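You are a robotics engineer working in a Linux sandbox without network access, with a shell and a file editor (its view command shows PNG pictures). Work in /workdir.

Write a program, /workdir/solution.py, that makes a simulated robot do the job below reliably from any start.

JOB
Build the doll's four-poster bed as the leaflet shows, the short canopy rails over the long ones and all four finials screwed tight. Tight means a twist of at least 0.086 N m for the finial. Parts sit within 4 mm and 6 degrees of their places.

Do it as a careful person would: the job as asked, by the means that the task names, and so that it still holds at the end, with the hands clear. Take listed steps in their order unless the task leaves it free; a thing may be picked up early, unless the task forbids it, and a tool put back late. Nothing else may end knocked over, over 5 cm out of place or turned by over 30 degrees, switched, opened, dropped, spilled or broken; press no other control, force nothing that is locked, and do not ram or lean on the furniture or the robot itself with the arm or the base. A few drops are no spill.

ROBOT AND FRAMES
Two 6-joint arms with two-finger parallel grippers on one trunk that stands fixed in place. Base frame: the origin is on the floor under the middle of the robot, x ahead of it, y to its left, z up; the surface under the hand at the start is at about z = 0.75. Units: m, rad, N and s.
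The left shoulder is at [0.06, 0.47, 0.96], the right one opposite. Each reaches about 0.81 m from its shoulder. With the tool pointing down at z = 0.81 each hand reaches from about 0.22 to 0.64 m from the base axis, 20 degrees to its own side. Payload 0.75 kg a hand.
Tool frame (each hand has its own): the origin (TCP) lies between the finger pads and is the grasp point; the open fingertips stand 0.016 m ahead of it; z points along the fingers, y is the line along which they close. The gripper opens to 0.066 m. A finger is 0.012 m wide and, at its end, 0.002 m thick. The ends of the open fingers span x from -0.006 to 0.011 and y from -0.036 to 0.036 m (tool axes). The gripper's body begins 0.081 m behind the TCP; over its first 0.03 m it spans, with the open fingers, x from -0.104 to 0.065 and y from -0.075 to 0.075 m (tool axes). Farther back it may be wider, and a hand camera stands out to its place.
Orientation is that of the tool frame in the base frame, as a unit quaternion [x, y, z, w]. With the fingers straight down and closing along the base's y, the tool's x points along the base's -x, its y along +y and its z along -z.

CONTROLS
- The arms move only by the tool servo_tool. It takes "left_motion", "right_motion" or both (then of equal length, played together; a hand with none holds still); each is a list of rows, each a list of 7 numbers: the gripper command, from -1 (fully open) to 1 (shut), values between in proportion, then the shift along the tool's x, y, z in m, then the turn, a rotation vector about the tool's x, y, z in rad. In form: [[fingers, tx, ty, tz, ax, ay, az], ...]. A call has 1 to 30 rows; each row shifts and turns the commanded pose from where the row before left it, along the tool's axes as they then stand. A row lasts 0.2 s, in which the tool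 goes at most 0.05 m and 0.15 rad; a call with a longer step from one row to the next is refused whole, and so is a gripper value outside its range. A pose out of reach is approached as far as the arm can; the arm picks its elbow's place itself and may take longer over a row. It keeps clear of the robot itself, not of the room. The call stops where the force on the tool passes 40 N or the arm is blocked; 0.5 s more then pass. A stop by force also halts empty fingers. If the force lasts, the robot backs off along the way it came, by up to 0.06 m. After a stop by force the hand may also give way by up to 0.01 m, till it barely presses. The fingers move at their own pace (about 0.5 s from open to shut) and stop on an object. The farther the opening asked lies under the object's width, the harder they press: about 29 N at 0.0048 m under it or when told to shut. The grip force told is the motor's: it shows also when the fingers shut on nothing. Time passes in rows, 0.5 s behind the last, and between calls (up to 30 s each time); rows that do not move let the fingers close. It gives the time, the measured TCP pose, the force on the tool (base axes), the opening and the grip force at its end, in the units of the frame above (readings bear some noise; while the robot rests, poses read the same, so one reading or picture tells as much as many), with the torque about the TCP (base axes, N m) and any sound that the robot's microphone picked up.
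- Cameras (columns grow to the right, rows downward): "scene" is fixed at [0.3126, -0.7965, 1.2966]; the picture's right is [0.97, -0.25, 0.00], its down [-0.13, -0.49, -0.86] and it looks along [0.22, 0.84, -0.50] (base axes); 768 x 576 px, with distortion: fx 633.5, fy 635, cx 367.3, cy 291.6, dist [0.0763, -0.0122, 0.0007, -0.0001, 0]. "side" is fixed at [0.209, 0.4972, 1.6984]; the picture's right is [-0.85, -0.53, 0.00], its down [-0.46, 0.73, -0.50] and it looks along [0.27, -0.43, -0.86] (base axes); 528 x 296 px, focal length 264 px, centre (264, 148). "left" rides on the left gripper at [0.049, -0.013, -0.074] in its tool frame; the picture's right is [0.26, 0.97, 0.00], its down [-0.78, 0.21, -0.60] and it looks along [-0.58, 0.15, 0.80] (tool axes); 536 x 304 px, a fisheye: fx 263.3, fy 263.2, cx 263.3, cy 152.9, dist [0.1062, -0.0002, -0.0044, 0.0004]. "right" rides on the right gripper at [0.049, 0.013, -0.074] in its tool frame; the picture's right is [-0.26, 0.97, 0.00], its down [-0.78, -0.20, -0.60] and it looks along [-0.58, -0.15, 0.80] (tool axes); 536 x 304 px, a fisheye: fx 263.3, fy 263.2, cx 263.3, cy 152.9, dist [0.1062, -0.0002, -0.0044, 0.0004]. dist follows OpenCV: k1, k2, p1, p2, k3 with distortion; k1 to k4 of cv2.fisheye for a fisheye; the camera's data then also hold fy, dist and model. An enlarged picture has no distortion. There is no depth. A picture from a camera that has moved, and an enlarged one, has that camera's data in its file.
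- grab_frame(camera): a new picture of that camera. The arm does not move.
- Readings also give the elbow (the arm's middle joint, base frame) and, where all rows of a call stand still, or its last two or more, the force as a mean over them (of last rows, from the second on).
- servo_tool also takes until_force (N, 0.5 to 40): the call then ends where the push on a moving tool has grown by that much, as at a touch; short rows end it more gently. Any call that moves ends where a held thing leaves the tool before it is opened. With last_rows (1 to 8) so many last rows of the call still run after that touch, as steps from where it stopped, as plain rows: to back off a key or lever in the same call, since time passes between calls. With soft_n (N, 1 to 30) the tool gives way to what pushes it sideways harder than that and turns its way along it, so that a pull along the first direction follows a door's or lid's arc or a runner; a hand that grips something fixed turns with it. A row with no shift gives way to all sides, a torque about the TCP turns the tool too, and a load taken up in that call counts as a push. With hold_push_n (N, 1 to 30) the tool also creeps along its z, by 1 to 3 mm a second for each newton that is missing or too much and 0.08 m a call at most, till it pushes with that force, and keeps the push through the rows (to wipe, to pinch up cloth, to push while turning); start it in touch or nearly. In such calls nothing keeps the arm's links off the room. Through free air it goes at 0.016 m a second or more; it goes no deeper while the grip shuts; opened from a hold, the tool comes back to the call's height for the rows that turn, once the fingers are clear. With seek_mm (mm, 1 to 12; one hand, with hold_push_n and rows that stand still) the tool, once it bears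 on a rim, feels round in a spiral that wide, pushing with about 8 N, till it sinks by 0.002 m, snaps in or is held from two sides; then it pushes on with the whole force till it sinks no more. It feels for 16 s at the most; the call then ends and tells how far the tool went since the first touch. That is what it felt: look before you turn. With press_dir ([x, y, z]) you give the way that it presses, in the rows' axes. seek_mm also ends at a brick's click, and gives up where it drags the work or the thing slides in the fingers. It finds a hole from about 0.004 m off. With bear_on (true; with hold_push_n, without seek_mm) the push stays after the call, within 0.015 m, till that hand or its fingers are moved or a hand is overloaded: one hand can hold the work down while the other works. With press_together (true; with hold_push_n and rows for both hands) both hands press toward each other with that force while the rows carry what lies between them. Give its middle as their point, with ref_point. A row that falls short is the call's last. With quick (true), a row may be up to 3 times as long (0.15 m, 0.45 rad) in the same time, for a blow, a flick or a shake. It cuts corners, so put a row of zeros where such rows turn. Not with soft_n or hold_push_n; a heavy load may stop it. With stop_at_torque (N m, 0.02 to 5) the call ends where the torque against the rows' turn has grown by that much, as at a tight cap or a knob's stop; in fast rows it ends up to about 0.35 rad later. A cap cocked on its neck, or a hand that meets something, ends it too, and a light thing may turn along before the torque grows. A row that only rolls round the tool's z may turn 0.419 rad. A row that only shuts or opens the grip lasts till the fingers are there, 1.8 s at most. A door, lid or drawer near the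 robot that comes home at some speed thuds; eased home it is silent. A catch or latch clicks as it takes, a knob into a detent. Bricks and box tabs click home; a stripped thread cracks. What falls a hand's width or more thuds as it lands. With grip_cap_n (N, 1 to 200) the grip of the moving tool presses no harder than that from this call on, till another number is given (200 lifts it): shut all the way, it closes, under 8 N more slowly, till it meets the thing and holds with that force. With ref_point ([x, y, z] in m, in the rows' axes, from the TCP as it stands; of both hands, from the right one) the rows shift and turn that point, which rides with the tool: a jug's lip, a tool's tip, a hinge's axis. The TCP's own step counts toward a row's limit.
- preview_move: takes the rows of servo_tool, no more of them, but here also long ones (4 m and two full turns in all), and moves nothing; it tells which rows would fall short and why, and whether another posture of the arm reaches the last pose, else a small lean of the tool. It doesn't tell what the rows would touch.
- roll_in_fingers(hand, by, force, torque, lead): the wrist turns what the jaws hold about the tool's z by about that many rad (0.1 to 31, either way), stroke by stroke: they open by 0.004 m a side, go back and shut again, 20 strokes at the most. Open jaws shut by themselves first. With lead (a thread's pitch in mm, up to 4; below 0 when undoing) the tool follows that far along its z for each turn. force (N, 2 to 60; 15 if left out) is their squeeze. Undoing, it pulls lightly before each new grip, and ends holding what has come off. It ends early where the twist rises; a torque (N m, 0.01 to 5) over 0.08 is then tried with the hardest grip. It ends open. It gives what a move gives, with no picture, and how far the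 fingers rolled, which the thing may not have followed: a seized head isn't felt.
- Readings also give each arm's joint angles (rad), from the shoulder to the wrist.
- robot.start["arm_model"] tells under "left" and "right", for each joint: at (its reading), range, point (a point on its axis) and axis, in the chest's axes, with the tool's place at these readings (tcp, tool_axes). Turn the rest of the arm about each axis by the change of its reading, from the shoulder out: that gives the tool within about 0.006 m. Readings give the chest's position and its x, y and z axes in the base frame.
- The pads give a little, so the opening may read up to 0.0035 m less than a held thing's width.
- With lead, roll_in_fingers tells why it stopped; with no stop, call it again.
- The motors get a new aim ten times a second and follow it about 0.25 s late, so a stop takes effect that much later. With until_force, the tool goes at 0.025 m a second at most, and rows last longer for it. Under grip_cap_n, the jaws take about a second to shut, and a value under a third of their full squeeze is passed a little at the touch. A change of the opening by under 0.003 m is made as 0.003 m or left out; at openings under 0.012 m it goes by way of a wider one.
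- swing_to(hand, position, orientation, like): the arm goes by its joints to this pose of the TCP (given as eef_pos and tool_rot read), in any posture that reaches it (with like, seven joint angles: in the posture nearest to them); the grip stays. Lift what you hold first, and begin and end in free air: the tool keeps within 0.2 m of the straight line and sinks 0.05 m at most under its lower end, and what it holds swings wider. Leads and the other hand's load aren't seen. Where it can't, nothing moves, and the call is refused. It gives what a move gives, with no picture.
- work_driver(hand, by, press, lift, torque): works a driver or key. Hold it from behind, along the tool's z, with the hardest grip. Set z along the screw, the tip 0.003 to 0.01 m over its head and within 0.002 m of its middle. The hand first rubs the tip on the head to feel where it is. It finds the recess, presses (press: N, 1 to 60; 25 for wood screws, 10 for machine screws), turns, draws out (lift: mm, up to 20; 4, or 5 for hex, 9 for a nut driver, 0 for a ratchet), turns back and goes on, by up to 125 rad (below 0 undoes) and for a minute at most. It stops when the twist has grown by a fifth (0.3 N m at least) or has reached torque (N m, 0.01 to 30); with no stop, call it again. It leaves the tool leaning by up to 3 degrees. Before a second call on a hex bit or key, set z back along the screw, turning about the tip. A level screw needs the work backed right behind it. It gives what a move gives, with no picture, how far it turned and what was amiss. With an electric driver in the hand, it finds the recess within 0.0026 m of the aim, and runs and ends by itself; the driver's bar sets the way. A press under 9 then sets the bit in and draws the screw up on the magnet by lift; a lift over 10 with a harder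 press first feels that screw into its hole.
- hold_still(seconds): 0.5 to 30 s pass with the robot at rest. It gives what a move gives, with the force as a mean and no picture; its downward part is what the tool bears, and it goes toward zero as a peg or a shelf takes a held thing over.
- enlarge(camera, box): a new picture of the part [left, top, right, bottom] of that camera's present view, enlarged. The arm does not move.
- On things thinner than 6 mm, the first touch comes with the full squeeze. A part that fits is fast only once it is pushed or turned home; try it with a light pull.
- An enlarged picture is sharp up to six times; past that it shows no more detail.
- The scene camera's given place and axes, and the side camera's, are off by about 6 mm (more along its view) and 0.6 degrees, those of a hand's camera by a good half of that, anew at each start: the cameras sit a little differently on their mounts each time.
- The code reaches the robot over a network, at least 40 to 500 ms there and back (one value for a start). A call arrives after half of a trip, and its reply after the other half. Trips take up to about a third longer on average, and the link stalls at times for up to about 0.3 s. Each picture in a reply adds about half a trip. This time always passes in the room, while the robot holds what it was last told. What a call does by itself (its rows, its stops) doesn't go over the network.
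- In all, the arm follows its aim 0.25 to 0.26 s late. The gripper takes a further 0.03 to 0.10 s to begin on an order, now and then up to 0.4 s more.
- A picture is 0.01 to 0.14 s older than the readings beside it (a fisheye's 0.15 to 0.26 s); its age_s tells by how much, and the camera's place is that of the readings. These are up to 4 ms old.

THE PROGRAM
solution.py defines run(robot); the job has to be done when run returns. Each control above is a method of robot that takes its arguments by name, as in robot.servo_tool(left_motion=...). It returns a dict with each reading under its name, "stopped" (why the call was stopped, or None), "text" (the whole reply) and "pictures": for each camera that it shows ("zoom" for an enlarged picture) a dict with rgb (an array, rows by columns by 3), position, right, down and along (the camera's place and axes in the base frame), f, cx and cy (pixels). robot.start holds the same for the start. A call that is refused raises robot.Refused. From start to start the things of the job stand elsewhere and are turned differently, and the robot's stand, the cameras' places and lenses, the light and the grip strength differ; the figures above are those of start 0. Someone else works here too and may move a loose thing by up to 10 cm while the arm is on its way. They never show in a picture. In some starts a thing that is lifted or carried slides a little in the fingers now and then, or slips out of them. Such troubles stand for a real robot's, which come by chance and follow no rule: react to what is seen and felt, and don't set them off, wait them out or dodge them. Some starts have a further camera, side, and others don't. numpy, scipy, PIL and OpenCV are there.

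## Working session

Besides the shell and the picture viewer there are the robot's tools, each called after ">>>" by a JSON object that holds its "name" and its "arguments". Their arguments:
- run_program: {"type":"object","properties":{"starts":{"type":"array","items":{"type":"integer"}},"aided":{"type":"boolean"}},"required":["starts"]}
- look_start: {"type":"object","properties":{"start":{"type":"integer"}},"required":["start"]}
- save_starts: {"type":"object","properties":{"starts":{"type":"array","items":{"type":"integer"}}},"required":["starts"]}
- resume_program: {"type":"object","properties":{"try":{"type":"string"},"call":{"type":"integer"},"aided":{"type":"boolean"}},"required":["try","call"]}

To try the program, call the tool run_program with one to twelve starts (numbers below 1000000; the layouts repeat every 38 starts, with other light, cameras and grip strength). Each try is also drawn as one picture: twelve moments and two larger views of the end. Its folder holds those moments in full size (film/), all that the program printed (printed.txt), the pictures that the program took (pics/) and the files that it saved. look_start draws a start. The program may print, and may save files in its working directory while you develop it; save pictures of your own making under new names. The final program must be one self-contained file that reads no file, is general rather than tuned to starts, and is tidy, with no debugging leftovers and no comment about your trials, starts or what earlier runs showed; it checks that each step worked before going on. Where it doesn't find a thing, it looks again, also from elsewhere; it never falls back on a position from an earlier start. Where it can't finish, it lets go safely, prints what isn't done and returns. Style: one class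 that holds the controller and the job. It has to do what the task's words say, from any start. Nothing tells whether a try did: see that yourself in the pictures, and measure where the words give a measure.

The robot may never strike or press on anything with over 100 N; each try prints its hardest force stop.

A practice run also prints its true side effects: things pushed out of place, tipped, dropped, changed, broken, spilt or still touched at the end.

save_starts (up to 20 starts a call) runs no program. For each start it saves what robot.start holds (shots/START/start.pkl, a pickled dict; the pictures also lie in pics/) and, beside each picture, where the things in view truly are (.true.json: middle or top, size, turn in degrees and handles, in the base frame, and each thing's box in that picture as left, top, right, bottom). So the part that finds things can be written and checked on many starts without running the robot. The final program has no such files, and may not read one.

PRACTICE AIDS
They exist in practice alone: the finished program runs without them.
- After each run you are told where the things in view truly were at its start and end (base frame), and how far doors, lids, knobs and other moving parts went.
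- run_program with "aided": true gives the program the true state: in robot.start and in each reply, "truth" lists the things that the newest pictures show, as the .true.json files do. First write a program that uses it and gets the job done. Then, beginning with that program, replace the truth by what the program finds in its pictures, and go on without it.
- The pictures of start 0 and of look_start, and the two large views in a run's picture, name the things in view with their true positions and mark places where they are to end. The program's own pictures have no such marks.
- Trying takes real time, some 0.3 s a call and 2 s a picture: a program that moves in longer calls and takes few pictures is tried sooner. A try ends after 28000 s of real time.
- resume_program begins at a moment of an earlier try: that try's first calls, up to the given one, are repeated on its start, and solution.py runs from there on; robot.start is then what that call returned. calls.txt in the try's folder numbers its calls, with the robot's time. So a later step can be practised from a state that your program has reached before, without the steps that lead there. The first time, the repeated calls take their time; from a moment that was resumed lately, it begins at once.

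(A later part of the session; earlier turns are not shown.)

>>> {"name": "run_program", "arguments": {"starts": [5], "aided": true}}

```text
start 5: the program ran to its end; ended at 376 s after 142 calls; force stops 0; side effects: none; picture: runs/023_start5/film.png
truly, at the start (base frame, m): doll bed frame middle [0.516, 0.106, 0.78], turned -84.0 degrees; bed slat middle [0.325, 0.406, 0.771], turned -93.0 degrees; bed slat middle [0.383, 0.403, 0.771], turned -93.0 degrees; bed slat middle [0.441, 0.4, 0.771], turned -93.0 degrees; bed slat middle [0.499, 0.397, 0.771], turned -93.0 degrees; doll bed headboard middle [0.45, -0.16, 0.811], turned -90.0 degrees; doll bed footboard middle [0.45, -0.25, 0.793], turned -90.0 degrees; bedpost middle [0.585, -0.121, 0.853], turned -90.0 degrees; bedpost middle [0.585, -0.177, 0.853], turned -90.0 degrees; bedpost middle [0.585, -0.233, 0.853], turned -90.0 degrees; bedpost middle [0.585, -0.289, 0.853], turned -90.0 degrees; long canopy rail middle [0.314, 0.094, 0.77], turned -89.0 degrees; short canopy rail middle [0.555, 0.394, 0.77], turned -93.0 degrees; long canopy rail middle [0.366, 0.094, 0.77], turned -89.0 degrees; short canopy rail middle [0.609, 0.391, 0.77], turned -93.0 degrees; finial middle [0.335, -0.121, 0.771], turned -90.0 degrees
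truly, at the end (base frame, m): doll bed frame middle [0.516, 0.106, 0.78], turned -84.0 degrees; bed slat middle [0.325, 0.406, 0.771], turned -93.0 degrees; bed slat middle [0.383, 0.403, 0.771], turned -93.0 degrees; bed slat middle [0.441, 0.4, 0.771], turned -93.0 degrees; bed slat middle [0.499, 0.397, 0.771], turned -93.0 degrees; doll bed headboard middle [0.45, -0.161, 0.811], turned -90.0 degrees; doll bed footboard middle [0.45, -0.251, 0.793], turned -90.0 degrees; bedpost middle [0.586, -0.123, 0.853], turned -95.0 degrees; bedpost middle [0.585, -0.179, 0.853], turned -90.0 degrees; bedpost middle [0.585, -0.235, 0.853], turned -90.0 degrees; bedpost middle [0.584, -0.291, 0.853], turned -90.0 degrees; long canopy rail middle [0.314, 0.094, 0.77], turned -89.0 degrees; short canopy rail middle [0.555, 0.394, 0.77], turned -93.0 degrees; long canopy rail middle [0.366, 0.094, 0.77], turned -89.0 degrees; short canopy rail middle [0.609, 0.391, 0.77], turned -93.0 degrees; finial middle [0.336, -0.121, 0.771], turned -90.0 degrees
tilt 15 inf
tilt 35 0.07933711055974899
  0.03 0.02 deg 45.0 0.02 0.12 0.04 0.029
  0.03 0.05 deg 45.0 -0.04 0.13 -0.03 0.029
  0 0.03 deg 45.0 0.02 0.2 0.03 0.0166
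  0 0.06 deg 45.0 0.03 0.14 0.04 0.0166
  0 0.1 deg 45.0 -0.03 0.23 0.07 0.0166
  0 0.15 deg 45.0 -0.06 -0.05 0.04 0.0166
tilt 55 0.4927797867242214
  0.03 0.02 deg 45.0 -0.16 0.2 -0.01 0.0316
  0.03 0.05 deg 45.0 -0.24 0.21 0.00 0.0316
  0 0.03 deg 45.0 0.1 0.35 0.07 0.0165
  0 0.06 deg 45.0 -0.2 0.32 0.06 0.0166
  0 0.1 deg 45.0 -0.15 0.36 0.06 0.0166
  0 0.15 deg 45.0 -0.01 0.31 0.02 0.0165
```

```bash
cd /workdir && wc -l src/*.py dev/*.py tools/* 2>/dev/null | tail -60 && cat src/10_geom.py src/15_arm.py
```

```text
   254 src/10_geom.py
   104 src/15_arm.py
   134 src/20_models.py
   134 src/25_pictures.py
   148 src/30_belief.py
   200 src/40_seeing.py
   162 src/50_moving.py
   133 src/60_survey.py
   129 src/70_planning.py
   123 src/75_handling.py
    97 src/76_fitting.py
    60 src/77_screwing.py
   122 src/80_job.py
     4 src/90_run.py
    15 dev/fin1.py
    45 dev/fin2.py
    18 dev/fin3.py
    30 dev/fin4.py
    26 dev/fin5.py
   114 dev/harness.py
     7 dev/job.py
     5 dev/survey.py
    22 dev/tq.py
   133 tools/ba.py
    10 tools/band.py
     1 tools/bashow.sh
    39 tools/dims.py
    66 tools/dry.py
    15 tools/ed.py
    81 tools/fit0.py
    39 tools/kin.py
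    16 tools/lay.py
  1914 tools/lib.py
     6 tools/mk.sh
    18 tools/mont.py
    16 tools/mot.py
    23 tools/off.py
     4 tools/ov.sh
    21 tools/plot.py
     4 tools/step.sh
     7 tools/summ.py
  4499 total
import itertools
from types import SimpleNamespace as Record

import cv2
import numpy as np
from scipy.linalg import block_diag
from scipy.spatial import ConvexHull
from scipy.spatial.transform import Rotation

MM = 0.001
EX, EY, EZ = np.eye(3)


# ---------------------------------------------------------------- rigid motions

def unit(v):
    return v / np.maximum(np.linalg.norm(v, axis=-1, keepdims=True), 1e-12)


def rot(vector):
    """Rotation matrix of a rotation vector."""
    return cv2.Rodrigues(np.asarray(vector, float))[0]


def rotvec(R):
    """Rotation vector of a rotation matrix or pose."""
    v = np.array([R[2, 1] - R[1, 2], R[0, 2] - R[2, 0], R[1, 0] - R[0, 1]]) / 2
    sin, cos = np.linalg.norm(v), (R[0, 0] + R[1, 1] + R[2, 2] - 1) / 2
    if cos < -0.99:
        return cv2.Rodrigues(np.ascontiguousarray(R[:3, :3]))[0].ravel()
    return v if sin < 1e-9 else v * np.arctan2(sin, cos) / sin


def pose(R=None, p=(0, 0, 0)):
    T = np.eye(4)
    T[:3, 3] = p
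    if R is not None:
        T[:3, :3] = R
    return T


def shift(x, y, z):
    return pose(None, (x, y, z))


def turn(axis, angle):
    """Pose of a turn about an axis; many angles give many poses."""
    K = pose(skew(axis)) - np.diag([0, 0, 0, 1])
    angle = np.asarray(angle)[..., None, None]
    return np.eye(4) + np.sin(angle) * K + (1 - np.cos(angle)) * (K @ K)


def inv(T):
    result = np.zeros_like(T)
    result[..., :3, :3] = np.swapaxes(T[..., :3, :3], -1, -2)
    result[..., :3, 3:] = -result[..., :3, :3] @ T[..., :3, 3:]
    result[..., 3, 3] = 1
    return result


def apply(T, points):
    return np.asarray(points) @ np.swapaxes(T[..., :3, :3], -1, -2) + (T[:3, 3] if T.ndim == 2 else T[..., None, :3, 3])


def skew(v):
    return np.array([[0, -v[2], v[1]], [v[2], 0, -v[0]], [-v[1], v[0], 0]])


def nudge(step):
    """Pose of a small shift and turn."""
    return pose(rot(step[3:]), step[:3])


def twist(T):
    """The shift and turn that make up a pose."""
    return np.r_[T[:3, 3], rotvec(T)]


def adjoint(T):
    """Carries a small shift and turn from the axes of T into the axes that T is given in."""
    R = T[:3, :3]
    return np.block([[R, skew(T[:3, 3]) @ R], [np.zeros((3, 3)), R]])


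# ---------------------------------------------------------------- shapes (built in mm)

def solid(corners, material):
    """A convex piece, as its corners and its bounding planes."""
    corners = np.asarray(corners, float) * MM
    planes = np.unique(ConvexHull(corners).equations.round(7), axis=0)
    return Record(corners=corners, planes=planes, material=material)


def edge(a, b, normal_a, normal_b):
    """Samples of a sharp edge: point, tangent and the normals of its two faces."""
    a, b = np.asarray(a, float), np.asarray(b, float)
    count = max(1, int(np.linalg.norm(b - a) / 1.2))
    points = a + np.outer((np.arange(count) + 0.5) / count, b - a)
    return np.c_[points * MM, np.tile(np.r_[unit(b - a), normal_a, normal_b], (count, 1))]


def box(centre, size):
    return np.array([np.subtract(centre, np.divide(size, 2)), np.add(centre, np.divide(size, 2))])


def slab(x, y, length, width, bottom, top):
    return box((x, y, (bottom + top) / 2), (length, width, top - bottom))


def carve(block, cut):
    """The boxes that remain of a box when another is cut out of it."""
    if np.any(np.minimum(block[1], cut[1]) <= np.maximum(block[0], cut[0])):
        return [block]
    rest, block = [], block.copy()
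    for axis, side in itertools.product((2, 0, 1), (0, 1)):
        if block[0, axis] < cut[side, axis] < block[1, axis]:
            rest.append(block.copy())
            rest[-1][1 - side, axis] = block[side, axis] = cut[side, axis]
    return rest


def blocks(material, boxes, cuts=()):
    """A piece made of upright boxes, less the boxes cut out of them."""
    for cut in cuts:
        boxes = [rest for block in boxes for rest in carve(block, cut)]
    bounds = np.array(boxes)
    edges = []
    for axis in range(3):
        u, v = np.eye(3)[(axis + 1) % 3], np.eye(3)[(axis + 2) % 3]
        w, stops = np.eye(3)[axis], np.unique(bounds[:, :, axis].round(5))
        lines = {(round(b[i] @ u, 5), round(b[j] @ v, 5)) for b in boxes for i in (0, 1) for j in (0, 1)}
        quarters = np.array([(1, 1), (1, -1), (-1, 1), (-1, -1)])
        for a, b in sorted(lines):
            foot = a * u + b * v
            probes = foot + np.outer((stops[1:] + stops[:-1]) / 2, w)[:, None] + 0.001 * quarters @ [u, v]
            probes = probes[:, :, None]
            filled = ((probes > bounds[:, 0]) & (probes < bounds[:, 1])).all(-1).any(-1)
            for pattern, run in itertools.groupby(range(len(filled)), lambda k: tuple(filled[k])):
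                if sum(pattern) == 1:
                    run, (su, sv) = list(run), -quarters[np.argmax(pattern)]
                    edges.append(edge(foot + stops[run[0]] * w, foot + stops[run[-1] + 1] * w, su * u, sv * v))
    solids = [solid(list(itertools.product(*block.T)), material) for block in boxes]
    return Record(solids=solids, edges=edges, flanks=[])


def plate(material, contour, thickness, pieces=(slice(None),)):
    """A board: its contour runs anticlockwise in y and z and falls into convex pieces; its thickness lies along x."""
    ring, half = np.array([(0, y, z) for y, z in contour], float), EX * thickness / 2
    normals = unit(np.cross(np.roll(ring, -1, 0) - ring, EX))
    edges = [edge(a + side * half, b + side * half, normal, side * EX)
             for a, b, normal in zip(ring, np.roll(ring, -1, 0), normals) for side in (1, -1)]
    edges += [edge(a - half, a + half, before, after)
              for a, before, after in zip(ring, np.roll(normals, 1, 0), normals)
              if before @ after < 0.8 and np.cross(before, after)[0] > 0]
    return Record(solids=[solid(np.r_[ring[k] + half, ring[k] - half], material) for k in pieces], edges=edges, flanks=[])


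def circle(x, z, radius, normal_a, normal_b):
    """Samples of a round edge about an upright axis; its normals are given as (outward, upward)."""
    angle = np.linspace(0, 2 * np.pi, max(24, int(5 * radius)), endpoint=False)
    out = np.c_[np.cos(angle), np.sin(angle), 0 * angle]
    return np.c_[(out * radius + (x, 0, z)) * MM, np.cross(EZ, out),
                 out * normal_a[0] + EZ * normal_a[1], out * normal_b[0] + EZ * normal_b[1]]


def turned(material, profile, rims=()):
    """A piece turned about z from (height, radius) pairs; rims are the pairs that show as edges."""
    profile = np.array(profile, float)
    angle = np.linspace(0, 2 * np.pi, 12, endpoint=False)
    out = np.c_[np.cos(angle), np.sin(angle), 0 * angle]
    solids, flanks, normals = [], [], [(0, -1)]
    for (z0, r0), (z1, r1) in zip(profile, profile[1:]):
        solids.append(solid(np.r_[out * r0 + EZ * z0, out * r1 + EZ * z1], material))
        count = max(1, int((z1 - z0) / 1.2))
        part = (np.arange(count) + 0.5) / count
        slope = (r1 - r0) / (z1 - z0)
        flanks.append(np.c_[(z0 + part * (z1 - z0)) * MM, (r0 + part * (r1 - r0)) * MM, np.full(count, slope)])
        normals.append(unit(np.array([1, -slope])))
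    normals.append((0, 1))
    edges = [circle(0, *profile[k], normals[:-1][k], normals[1:][k]) for k in rims]
    return Record(solids=solids, edges=edges, flanks=flanks)


def shape(*pieces, marks=(), rounding=0.0):
    """Joins pieces, and further edges, into the model of one thing."""
    solids = [s for piece in pieces for s in piece.solids]
    edges = [e for piece in pieces for e in piece.edges] + list(marks)
    flanks = [f for piece in pieces for f in piece.flanks]
    lines = np.repeat(np.arange(len(edges) + 2 * len(flanks)), [len(e) for e in edges + flanks + flanks])
    edges, flanks = np.vstack(edges), np.vstack(flanks + [np.zeros((0, 3))])
    corners = np.vstack([s.corners for s in solids])
    return Record(
        bounds=np.array([corners.min(0), corners.max(0)]), middle=(corners.min(0) + corners.max(0)) / 2,
        planes=np.vstack([s.planes for s in solids]).astype(np.float32),
        firsts=np.cumsum([0] + [len(s.planes) for s in solids[:-1]]),
        materials=np.array([s.material for s in solids]), boxes=np.array([len(s.planes) == 6 for s in solids]),
        balls=np.r_[edges[::6, :4] * (1, 1, 1, 0), np.pad(flanks[::4, :2], ((0, 0), (2, 0)))],
        corners=corners, edges=edges, flanks=flanks, lines=lines, rounding=rounding * MM)


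def outline(model, eye):
    """Points, tangents and line numbers of the edges and silhouettes that face an eye (model's axes)."""
    point, tangent, normal_a, normal_b = np.hsplit(model.edges, 4)
    sight, outward = unit(eye - point), normal_a + normal_b
    facing = np.array([(sight * normal_a).sum(1), (sight * normal_b).sum(1)])
    sideways = unit(np.cross(sight, tangent))
    sideways *= np.sign((sideways * outward).sum(1, keepdims=True))
    seen_at = np.where(facing.min(0)[:, None] > 0, unit(outward), sideways)
    flatness = (normal_a * normal_b).sum(1)
    points, tangents = [point + (np.abs(flatness[:, None]) < 0.1) * model.rounding * (seen_at - outward)], [tangent]
    keep = [np.where((flatness > 0.7) & (flatness < 0.999), facing.prod(0) < 0, facing.max(0) > 0.05)]
    z, radius, slope = model.flanks.T
    cos = (radius + slope * (eye[2] - z)) / max(np.hypot(eye[0], eye[1]), 1e-9)
    for side in (1, -1):
        angle = np.arctan2(eye[1], eye[0]) + side * np.arccos(np.clip(cos, -1, 1))
        out = np.c_[np.cos(angle), np.sin(angle), 0 * angle]
        points.append(out * radius[:, None] + np.outer(z, EZ))
        tangents.append(unit(out * slope[:, None] + EZ))
        keep.append(np.abs(cos) < 0.98)
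    keep = np.concatenate(keep)
    return np.vstack(points)[keep], np.vstack(tangents)[keep], model.lines[keep]


def batches(chosen, size=4000):
    """The numbers of the chosen entries, a batch at a time."""
    numbers = np.flatnonzero(chosen)
    return [numbers[first:first + size] for first in range(0, len(numbers), size)]


def trace(model, eye, rays):
    """How far along each ray (in its own lengths) the model is first hit, and the material there."""
    depth, material = np.full(len(rays), np.inf), np.zeros(len(rays), int)
    steps = (model.bounds[:, None] - eye) / np.where(rays == 0, 1e-12, rays)
    for near in batches(np.maximum(steps.min(0).max(1), 0) < steps.max(0).min(1)):
        normals = model.planes[:, :3]
        rate = normals @ rays[near].T.astype(np.float32) + np.float32(1e-12)
        at = -(normals @ eye + model.planes[:, 3]).astype(np.float32)[:, None] / rate
        enter = np.maximum.reduceat(np.where(rate < 0, at, 0), model.firsts)
        leave = np.minimum.reduceat(np.where(rate > 0, at, 1e9), model.firsts)
        enter[enter >= leave] = np.inf
        depth[near], material[near] = enter.min(0), model.materials[enter.argmin(0)]
    return depth, material


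def distance(model, points, within=0.06):
    """About how far points lie outside the model (below zero inside it)."""
    result = np.linalg.norm(np.maximum(0, np.maximum(model.bounds[0] - points, points - model.bounds[1])), axis=1)
    for near in batches(result < within):
        height = model.planes[:, :3] @ points[near].T.astype(np.float32) + model.planes[:, 3:]
        beyond = np.maximum.reduceat(height, model.firsts)
        diagonal = np.sqrt(np.add.reduceat(np.maximum(height, 0) ** 2, model.firsts))
        exact = np.where(model.boxes[:, None] & (beyond > 0), diagonal, beyond).min(0)
        result[near] = np.where(result[near] > 0, np.maximum(exact, result[near]), exact)
    return result


# ---------------------------------------------------------------- the arms

SHOULDER = np.array([0.06, 0.47, 0.96])
ELBOW_OFFSET, LINK, HAND = 0.05955, 0.3, 0.1997
UPPER_ARM = np.hypot(ELBOW_OFFSET, LINK)
JOINTS = [(EZ, pose()), (EY, pose()), (EY, shift(ELBOW_OFFSET, 0, LINK) @ turn(EY, -np.pi / 2)),
          (EX, shift(LINK, 0, 0)), (EY, pose()), (EX, pose())]
FLANGE = shift(HAND, 0, 0) @ turn(EY, np.pi / 2)
JOINT_RANGE = np.array([(-2.0, -1.7, 0.43, -2.95, 0.2, -2.95), (2.0, 1.17, 2.5, 2.95, 2.1, 2.95)])
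EASY_RANGE = JOINT_RANGE + [[0.12], [-0.05]]
ARM_MASSES, LINK_WEIGHT = ((1, (0.02, 0, 0.2)), (2, (0.17, 0, 0)), (6, (0, 0, -0.115))), 7.5
RESTING_LEAD = np.array([0, -7, -9, 0, -3, 0]) / 1000
READING_NOISE = np.array([0.1, 0.1, 0.1, 1, 1, 1]) / 1000
WIDEST = 0.066
CAMERA_MOUNTS = {'left': nudge(np.array([48.75, -12.75, -74.54, -543.8, -418.4, 1264.5]) / 1000),
                 'right': nudge(np.array([47.8, 13.36, -73.84, -447.9, -582.5, 1759.1]) / 1000)}


def links(q):
    """Poses of the six links and of the tool, from the shoulder, for one set of joint angles or many."""
    poses = [pose()]
    for k, (axis, offset) in enumerate(JOINTS):
        poses.append(poses[-1] @ offset @ turn(axis, q[..., k]))
    return poses[1:] + [poses[-1] @ FLANGE]


def screws(q):
    """The shift and turn of the tool, in its own axes, that each joint makes."""
    *poses, tool = links(q)
    return np.array([adjoint(inv(tool) @ T)[:, 3:] @ axis for T, (axis, _) in zip(poses, JOINTS)]).T


def joint_angles(tool):
    """Joint angles for poses of the tool from the shoulder, with the elbow up; stretched where out of reach."""
    wrist = tool @ inv(FLANGE)
    x, y, z = np.moveaxis(wrist[..., :3, 3], -1, 0)
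    waist, rise, span = np.arctan2(y, x), np.arctan2(z, np.hypot(x, y)), np.sqrt(x * x + y * y + z * z)
    above = np.arccos(np.clip((UPPER_ARM ** 2 + span ** 2 - LINK ** 2) / (2 * UPPER_ARM * span), -1, 1))
    below = np.arccos(np.clip((LINK ** 2 + span ** 2 - UPPER_ARM ** 2) / (2 * LINK * span), -1, 1))
    shoulder, pitch = np.pi / 2 - rise - above - np.arctan2(ELBOW_OFFSET, LINK), below - rise
    M = turn(EY, -pitch) @ turn(EZ, -waist) @ wrist
    return np.stack([waist, shoulder, pitch - shoulder + np.pi / 2, np.arctan2(M[..., 1, 0], -M[..., 2, 0]),
                     np.arccos(np.clip(M[..., 0, 0], -1, 1)), np.arctan2(M[..., 0, 1], M[..., 0, 2])], -1)


def outreach(q):
    """How far the wrist is from the upright axis of the first joint."""
    return ELBOW_OFFSET * np.cos(q[..., 1]) + LINK * (np.sin(q[..., 1]) + np.sin(q[..., 1] + q[..., 2]))


def dead_band(q):
    """How far each joint's command must lead it, downward and upward, against its load and its friction."""
    poses, torques = links(q), np.zeros(6)
    for link, centre in ARM_MASSES:
        for k in range(min(link, 5) + 1):
            lever = apply(poses[link], centre) - poses[k][:3, 3]
            torques[k] -= LINK_WEIGHT * np.cross(poses[k][:3, :3] @ JOINTS[k][0], lever)[2]
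    sag = torques * (0, -2.9, -1.48, -8.42, -4.37, 0)
    friction = (2.44, 8.57, 6.71, 2.26, 3.77, 2.82) + np.abs(torques) * (0, 1.55, 0, 0, 0, 0)
    return np.array([sag - friction, sag + friction]) / 1000


def rods(*segments):
    """Balls (x, y, z, radius) strung between pairs of balls that are given in mm."""
    balls = []
    for a, b in np.array(segments, float):
        part, length = 0, max(np.linalg.norm(b[:3] - a[:3]), 1e-6)
        while part < 1 - 0.3 * b[3] / length:
            balls.append(a + (b - a) * part)
            part += 1.1 * balls[-1][3] / length
        balls.append(b)
    return np.array(balls) * MM


FINGER = rods([(0.5, 1.8, 14.7, 2), (-24, 10, -50, 10.5)], [(7, 1.8, 14.7, 2), (14, 6.5, -24, 7)],
              [(20, 8.5, -36, 9), (18, 11, -54, 12)], [(3, 4.5, -4, 5), (-2, 13, -52, 13.5)],
              [(-9, 12, -70, 16), (9, 12, -70, 16)], [(19, 13, -36, 7), (22, 20, -50, 8.5)])
PALM = rods([(-15, -60, -97, 21), (-15, 60, -97, 21)], [(7, -60, -97, 21), (7, 60, -97, 21)],
            [(-99, -10, -110, 16), (-45, -10, -127, 16)], [(-99, 10, -110, 16), (-45, 10, -127, 16)],
            [(-5, 0, -135, 37), (-5, 0, -200, 37)])
HAND_CAMERA = rods([(50, -13, -84, 17), (30, -13, -98, 13)])
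ARM_BALLS = {1: rods([(0, 0, 225, 45), (0, 0, 300, 45)]), 2: rods([(0, 0, 0, 50), (270, 0, 0, 36)])}


def hand_balls(side, opening):
    """Balls that fill a hand, in its tool's axes; side is 1 for the left hand and -1 for the right."""
    shut = np.r_[FINGER, FINGER * (1, -1, 1, 1), PALM, HAND_CAMERA * (1, side, 1, 1)]
    slide = np.zeros_like(shut)
    slide[:2 * len(FINGER), 1] = np.repeat([0.5, -0.5], len(FINGER))
    return shut + np.multiply.outer(opening, slide)


def moved(T, balls):
    centres = apply(T, balls[..., :3])
    return np.concatenate([centres, np.broadcast_to(balls[..., 3:], centres.shape[:-1] + (1,))], -1)


def gap_between(balls, others):
    """The least gap between each of many sets of balls and one further set."""
    a, b = balls[..., :3], others[:, :3]
    squares = (a * a).sum(-1)[..., None] + (b * b).sum(-1) - 2 * a @ b.T
    return ((np.sqrt(np.abs(squares)) - others[:, 3]).min(-1) - balls[..., 3]).min(-1)
```

```bash
cd /workdir && cat src/20_models.py src/25_pictures.py
```

```text
# ---------------------------------------------------------------- the kit (sizes in mm)

TABLE = 0.75
OTHER, RED, PALE, GREY, BRASS = range(5)
CORNERS = list(itertools.product((-135, 135), (80, -80)))
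POCKETS = (-87, -29, 29, 87)
STUD = np.array([0, 0, 189 * MM])  # the top of a post


def spins(count):
    return turn(EZ, np.linspace(0, 2 * np.pi, count, endpoint=False))


def holds(width, points, depths, tilts, cost, faces=(pose(),)):
    """Ways to grip a part across the y of some faces, at points (x, z) that lie a depth beyond the TCP."""
    return [Record(tool=shift(x * MM, y * MM, z * MM) @ face @ turn(EY, np.pi - np.radians(tilt)) @ flip
                   @ shift(-3 * MM, 0, -depth * MM), width=width * MM, cost=cost(x + y, z, depth, tilt))
            for (x, y, z), depth, tilt, face, flip in itertools.product(points, depths, tilts, faces, spins(2))]


def kind(name, model, grips=(), alike=2, entry=0, ends=((0, 0, 0),), rests=(pose(),)):
    """A sort of thing: its shape, grips, symmetry, how deep its ends enter their seat and how it can lie."""
    grips = [g for g in grips if min(
        (distance(model, b[:, :3]) - b[:, 3]).min()
        for b in (moved(g.tool, hand_balls(side, g.width + 16 * MM)) for side in (1, -1))) > 5 * MM]
    return Record(name=name, model=model, alike=spins(alike), entry=entry * MM, ends=np.array(ends) * MM,
                  grips=np.array([g.tool for g in grips]), widths=np.array([g.width for g in grips]),
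                  costs=np.array([g.cost for g in grips]),
                  rests=[shift(0, 0, -apply(T, model.corners)[:, 2].min()) @ shift(*-apply(T, model.middle)[:2], 0) @ T
                         for T in rests])


def strip(name, length, width, height, stations, entry, holes=()):
    """A slat or a canopy rail."""
    rims = [circle(x, z, 3.45, (0, up), (0, up)) for x in holes for z, up in ((height, 1), (0, -1))]
    model = shape(blocks(RED if holes else PALE, [slab(0, 0, length, width, 0, height)]), marks=rims, rounding=0.8)
    points = [(x, 0, height / 2) for x in stations]
    by_edges = holds(width, points, (7, 17.5 - height / 2), range(-60, 61, 10),
                     lambda x, z, depth, tilt: (x / 100) ** 2 + (tilt / 60) ** 2 + depth / 3)
    by_faces = holds(height, points, (6,), range(-45, 46, 15),
                     lambda x, z, depth, tilt: 4 + (x / 100) ** 2, turn(EX, (np.pi / 2, -np.pi / 2)))
    leaning = [grip for lean in (0.12, 0.24) for grip in holds(
        width, points, (10,), range(-30, 31, 15),
        lambda x, z, depth, tilt: 60 * lean + (x / 100) ** 2, turn(EX, (lean, -lean)))]
    return kind(name, model, by_edges + by_faces + leaning, entry=entry, ends=np.outer(holes or (-76, 76), EX),
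                rests=turn(EX, (0, np.pi / 2)))


def board(name, height):
    """A headboard or footboard."""
    def arch(y):
        return height - 89.4 + np.sqrt(89.4 ** 2 - y ** 2)
    tongue = [(-40, 13), (-40, 0), (40, 0), (40, 13)]
    panel = [(62, 13)] + [(y, arch(y)) for y in np.linspace(62, -62, 15)] + [(-62, 13)]
    model = shape(plate(RED, tongue + panel, 8, (slice(4), slice(4, None))), rounding=0.8)
    points = [(0, y, arch(y) - 18) for y in (-44, -22, 0, 22, 44)]
    grips = holds(8, points, (0,), range(-90, 91, 15),
                  lambda x, z, depth, tilt: (x / 30) ** 2 + (tilt / 60) ** 2, [turn(EZ, np.pi / 2)])
    return kind(name, model, grips, entry=13, ends=np.outer((-40, 40), EY), rests=turn(EY, (0, np.pi / 2)))


def post():
    profile = [(42, 7), (47, 10), (52, 7), (59, 9), (67, 9.9), (149, 6.9), (154, 9), (165, 9)]
    model = shape(blocks(RED, [slab(0, 0, 10.8, 10.8, 0, 17), slab(0, 0, 19.8, 19.8, 17, 42)]), turned(RED, profile, [-1]),
                  turned(BRASS, [(165, 2.9), (188, 2.9), (189, 2)], [-1]), rounding=0.8)
    grips = [g for z in (72, 100, 128, 158) for g in holds(
        2 * np.interp(z, *np.transpose(profile)), [(0, 0, z)], (0,), (0, 20, 35, 50, 65, 80, 95, 115),
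        lambda x, z, depth, tilt: z / 60 + (tilt / 70) ** 2, spins(16))]
    return kind('post', model, grips, alike=4, entry=17, rests=turn(EY, (0, np.pi / 2)))


def finial():
    profile = [(0, 7.5), (3.5, 10.5), (12, 10.5), (17.5, 9.4), (22.5, 5.5), (26, 1.3)]
    model = shape(turned(BRASS, profile, range(5)), marks=[circle(0, 26, 1.3, (0, 1), (0, 1))])
    grips = holds(21, [(0, 0, 9.5)], (5, 10), (0, 15, 25, 35, 45, 55, 65, 78, 90, 110),
                  lambda x, z, depth, tilt: (tilt / 50) ** 2 + depth / 10, spins(24))
    grips += holds(26, [(0, 0, 13)], (10,), (0,), lambda *_: 6, spins(24) @ turn(EX, np.pi / 2))
    return kind('finial', model, grips, alike=24, entry=2.3, rests=turn(EY, (0, np.radians(95))))


def frame():
    beams = [slab(x, y, 26, 26, 24, 60) for x, y in CORNERS]
    beams += [slab(0, y, 250, 16, 28, 56) for y in (-80, 80)] + [slab(x, 0, 20, 140, 28, 56) for x in (-135, 135)]
    cuts = [slab(x, y, 11.4, 11.4, 42, 70) for x, y in CORNERS]
    cuts += [slab(x, 0, 8.4, 80.4, 42, 70) for x in (-135, 135)] + [slab(x, 0, 27, 164.2, 50, 70) for x in POCKETS]
    feet = Record(solids=blocks(RED, [slab(x, y, 16, 16, 0, 24) for x, y in CORNERS]).solids, edges=[], flanks=[])
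    return kind('frame', shape(blocks(RED, beams, cuts), feet, rounding=0.5))


def tray(name, base, fittings, contents):
    """A tray of the kit with the parts that come on it, as (kind, x, y, z); only its upper edges show well."""
    pieces = [blocks(GREY, [base]), blocks(PALE, fittings)]
    for piece in pieces:
        piece.edges = [e for e in piece.edges if e[0, 8] + e[0, 11] > 0]
    result = kind(name, shape(*pieces, rounding=1), alike=1)
    result.contents = [(sort, shift(x * MM, y * MM, z * MM)) for sort, x, y, z in contents]
    return result


FRAME, POST, FINIAL = frame(), post(), finial()
HEADBOARD, FOOTBOARD = board('headboard', 105), board('footboard', 68)
SLAT = strip('slat', 163, 26, 10, (-66, -50, -30, 0, 30, 50, 66), 6)
LONG_RAIL = strip('long rail', 298, 18, 8, range(-105, 106, 35), 24, (-135, 135))
SHORT_RAIL = strip('short rail', 188, 18, 8, (-72, -50, -25, 0, 25, 50, 72), 16, (-80, 80))
TRAYS = [
    tray('rail tray', slab(0, 0, 322, 84, 0, 8), [slab(x, 0, 10, 76, 8, 16) for x in (-90, 90)],
         [(LONG_RAIL, 0, y, 16) for y in (-26, 26)]),
    tray('slat tray', slab(0, 0, 210, 330, 0, 8), [slab(x, 0, 10, 316, 8, 16) for x in (-50, 50)],
         [(SLAT, 0, y, 16) for y in (-142, -84, -26, 32)] + [(SHORT_RAIL, 0, y, 16) for y in (88, 142)]),
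    tray('post tray', slab(0, 4.5, 230, 301, 0, 8), [slab(0, 0, 170, 132, 8, 22), slab(0, 135, 210, 34, 8, 26)],
         [(HEADBOARD, -45, 0, 9), (FOOTBOARD, 45, 0, 9)] + [(POST, x, 135, 9) for x in (-84, -28, 28, 84)])]
ROBOT_STAND = kind('stand', shape(blocks(OTHER, [slab(-100, 0, 580, 1400, 0, 835)]
                                         + [slab(20, y, 290, 220, 835, 990) for y in (-470, 470)])))
LEAFLET = kind('leaflet', shape(plate(OTHER, [(140, 0), (340, 0), (295, 280), (280, 280)], 500)))

# The leaflet's steps, as (kind, seat). The frame's x points to the foot end, its y away from the robot.
STEPS = [(sort, shift(x * MM, y * MM, z * MM) @ turn(EZ, np.radians(yaw))) for sort, x, y, z, yaw in (
    [(SLAT, x, 0, 50, 90) for x in POCKETS]
    + [(HEADBOARD, -135, 0, 43, 0), (FOOTBOARD, 135, 0, 43, 0)]
    + [(POST, x, y, 43, 0) for x, y in CORNERS]
    + [(LONG_RAIL, 0, y, 208, 0) for y in (80, -80)]
    + [(SHORT_RAIL, x, 0, 216, 90) for x in (-135, 135)]
    + [(FINIAL, x, y, 229.7, 0) for x, y in CORNERS])]

BACK = shift(0, 0, -0.045)  # where the tool waits before it closes in on a part
HOVER = 0.015  # how far a carried part stays over its seat
CANOPY = 0.224  # the height of the short rails' tops, where the finials end up
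PITCH = 0.001
TIGHT = 0.086
LIGHT, FIRM, UNCAPPED = 6, 25, 200  # limits for the grip, in N
PLAY = 0.012  # how much wider than a part the fingers open
CRAMPED = 20  # the cost of a grip that leaves less room than is wanted


# ---------------------------------------------------------------- pictures

TONE_AXES = np.array([(1, -1, 0), (0, 0.6, -0.6), (0.1, 0.1, 0.1)], np.float32)
COLOURS = np.array([(205, 182, 152), (130, 80, 60), (240, 212, 155), (122, 132, 132), (160, 125, 50)])
TONES = np.log(COLOURS + 12) @ TONE_AXES.T
CREDIBLE, SURE = 0.5, 0.6


def fisheye(lens, rays):
    """Pixels of a fisheye picture that rays (x/z, y/z) fall on."""
    radius = np.linalg.norm(rays, axis=1, keepdims=True) + 1e-9
    angle = np.arctan(radius)
    bent = angle * np.polyval([*lens['dist'][::-1], 1], angle ** 2)
    return rays / radius * bent * lens['f'] + (lens['cx'], lens['cy'])


def project(view, points):
    return points[..., :2] / np.maximum(points[..., 2:], MM) * view.f + view.centre


def sight_rays(view, pixels):
    return np.c_[(pixels - view.centre) / view.f, np.ones(len(pixels))]


def ball_depths(view, balls):
    """How far off the nearest ball (camera's axes) is, at every fourth pixel."""
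    rows, columns = np.mgrid[1.5:view.size[1]:4, 1.5:view.size[0]:4]
    rays = unit(sight_rays(view, np.c_[columns.ravel(), rows.ravel()])).astype(np.float32)
    reach = np.linalg.norm(balls[:, :3], axis=1)
    depth = np.full(len(rays), 9, np.float32)
    for k in np.argsort(-reach):
        if balls[k, 2] > balls[k, 3]:
            depth[rays @ balls[k, :3].astype(np.float32) > np.sqrt(reach[k] ** 2 - balls[k, 3] ** 2)] = reach[k]
    return cv2.erode(depth.reshape(rows.shape), np.ones((3, 3)))


def slopes(view, level):
    """The change of tone across and down a picture that is halved in size so many times."""
    if level not in view.slopes:
        tones = view.tones
        for _ in range(level):
            tones = cv2.pyrDown(tones)
        both = np.dstack([cv2.Sobel(tones, -1, 1, 0, scale=0.35), cv2.Sobel(tones, -1, 0, 1, scale=0.35)])
        fingers = (view.arm_depth < 0.11).astype(np.float32)
        both[cv2.resize(fingers, tones.shape[1::-1], interpolation=cv2.INTER_AREA) > 0.1] = 0
        both[[0, -1]] = both[:, [0, -1]] = 0
        view.slopes[level] = both
    return view.slopes[level]


def blank(view, level, pixels):
    """Wipes the edges round some pixels out of a picture's slopes."""
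    field = slopes(view, level)
    for row, column in np.unique(np.rint(pixels[:, ::-1] / 2 ** level).astype(int), axis=0):
        field[row - 1:row + 2, column - 1:column + 2] = 0


def evidence(view, marks, pixels, level):
    """How well the picture bears out each of many placings (pixels) of a set of edge marks."""
    field = slopes(view, level)
    height, width, _ = field.shape
    at = np.clip(np.rint(pixels / 2 ** level), 0, (width - 1, height - 1)).astype(np.int32)
    found = field.reshape(-1, 6).take((at[..., 1] * width + at[..., 0]).T, axis=0)
    expected = marks.contrast / ((marks.contrast ** 2).sum(1, keepdims=True) + 1e-9)
    across, along = (np.kron(way[:, :, None], np.eye(3)) for way in (marks.normal, marks.tangent))
    change = found @ np.dstack([across, along, across @ expected[:, :, None]]).astype(np.float32)
    energy = change[..., :6] ** 2 @ np.repeat(np.eye(2, dtype=np.float32), 3, 0)
    edged = (energy[..., 0] - energy[..., 1]) / (energy[..., 0] + energy[..., 1] + 0.003)
    return (0.5 * edged + np.clip(change[..., 6], -0.4, 0.7)).mean(0)


def coarse_step(view, marks, doubt, random):
    """The likeliest shift and turn of a thing within its doubt, by a search that narrows step by step."""
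    root = np.linalg.cholesky(doubt + 1e-14 * np.eye(6))
    _, reach, ways = np.linalg.svd((marks.flow @ root).reshape(-1, 6) / np.sqrt(len(marks.flow)), full_matrices=False)
    root, best, scale = root @ ways.T, np.zeros((1, 6)), 1.4 * reach[0]
    flow = (marks.flow @ root).reshape(-1, 6)
    while scale > 0.7:
        sizes = np.minimum(1.4 if len(best) == 1 else 0.7, scale / reach) * (reach > 0.2 * scale)
        count = 800 if len(best) == 1 else 360
        tries = np.r_[best, np.resize(best, (count, 6)) + random.standard_normal((count, 6)) * sizes]
        level = int(np.clip(np.log2(scale / 1.1), 0, 4))
        score = evidence(view, marks, marks.pixel + (tries @ flow.T).reshape(len(tries), -1, 2), level)
        best = tries[np.argsort(0.004 * (tries ** 2).sum(1) - score)[:8]]
        scale *= 0.4 if count == 800 else 0.7
    return root @ best[0]


def edge_peaks(view, marks, span=7):
    """Offsets along each mark's normal and the strength of the edges that lie there."""
    offsets = np.arange(-span - 2, span + 3)
    line = marks.pixel[:, None] + marks.normal[:, None] * offsets[:, None]
    colours = np.mean([cv2.remap(view.image, (line + side * marks.tangent[:, None]).astype(np.float32), None,
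                                 cv2.INTER_LINEAR, borderMode=cv2.BORDER_REPLICATE) for side in (-2, 0, 2)], 0)
    change = np.linalg.norm(colours[:, 2:] - colours[:, :-2], axis=2)
    before, here, after = change[:, :-2], change[:, 1:-1], change[:, 2:]
    between = np.clip(0.5 * (before - after) / np.minimum(before - 2 * here + after, -1e-6), -1, 1)
    return offsets[2:-2] + between, here * ((here >= before) & (here > after) & (here > 5))


def fine_step(view, marks, doubt, start, slack):
    """Fits marks, which lie at a first step from a thing's believed pose, to the nearest edges."""
    offsets, strength = edge_peaks(view, marks)
    each = np.arange(len(offsets))
    rates = np.c_[np.einsum('ij,ijk->ik', marks.normal, marks.flow), marks.outward * marks.scale]
    tolerance = np.hypot(0.7, 0.3 * MM * marks.scale)
    _, line, counts = np.unique(marks.line, return_inverse=True, return_counts=True)
    trust = 1 / (0.4 ** 2 + counts[line] * (0.15 ** 2 + (0.12 * MM * marks.scale) ** 2))
    prior = np.linalg.inv(block_diag(doubt + 1e-14 * np.eye(6), (0.25 * MM) ** 2))
    step = start = np.r_[start, 0]
    for width in np.geomspace(slack, 1, 8):
        expected = rates @ (step - start)
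        near = np.exp(-0.5 * ((offsets - expected[:, None]) / (width * tolerance[:, None])) ** 2)
        chosen = (np.sqrt(strength) * near).argmax(1)
        miss = np.where(strength[each, chosen] > 0, (offsets[each, chosen] - expected) / tolerance, 99)
        weight = trust * np.minimum(1, strength[each, chosen] / 20) / (1 + (miss / (0.9 * width)) ** 2) ** 2
        information = (rates.T * weight) @ rates
        pull = (rates.T * weight) @ (offsets[each, chosen] + rates @ start)
        step = np.linalg.solve(information + prior, pull)
    swell = information[:6, 6] / (information[6, 6] + prior[6, 6])
    matched = (np.abs(miss) < 1) * np.sqrt(strength[each, chosen] / np.maximum(strength.max(1), 12))
    return Record(step=step[:6], information=information[:6, :6] - np.outer(swell, information[6, :6]),
                  pull=pull[:6] - swell * pull[6], surprise=np.sqrt(step @ prior @ step), marks=marks, matched=matched,
                  quality=np.average(matched, weights=0.4 + marks.contrast.any(1)))


def subset(marks, chosen):
    return Record(**{name: values[chosen] for name, values in vars(marks).items()})


def thinned(marks, count):
    return subset(marks, np.unique(np.linspace(0, len(marks.pixel) - 1, count).astype(int)))
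```

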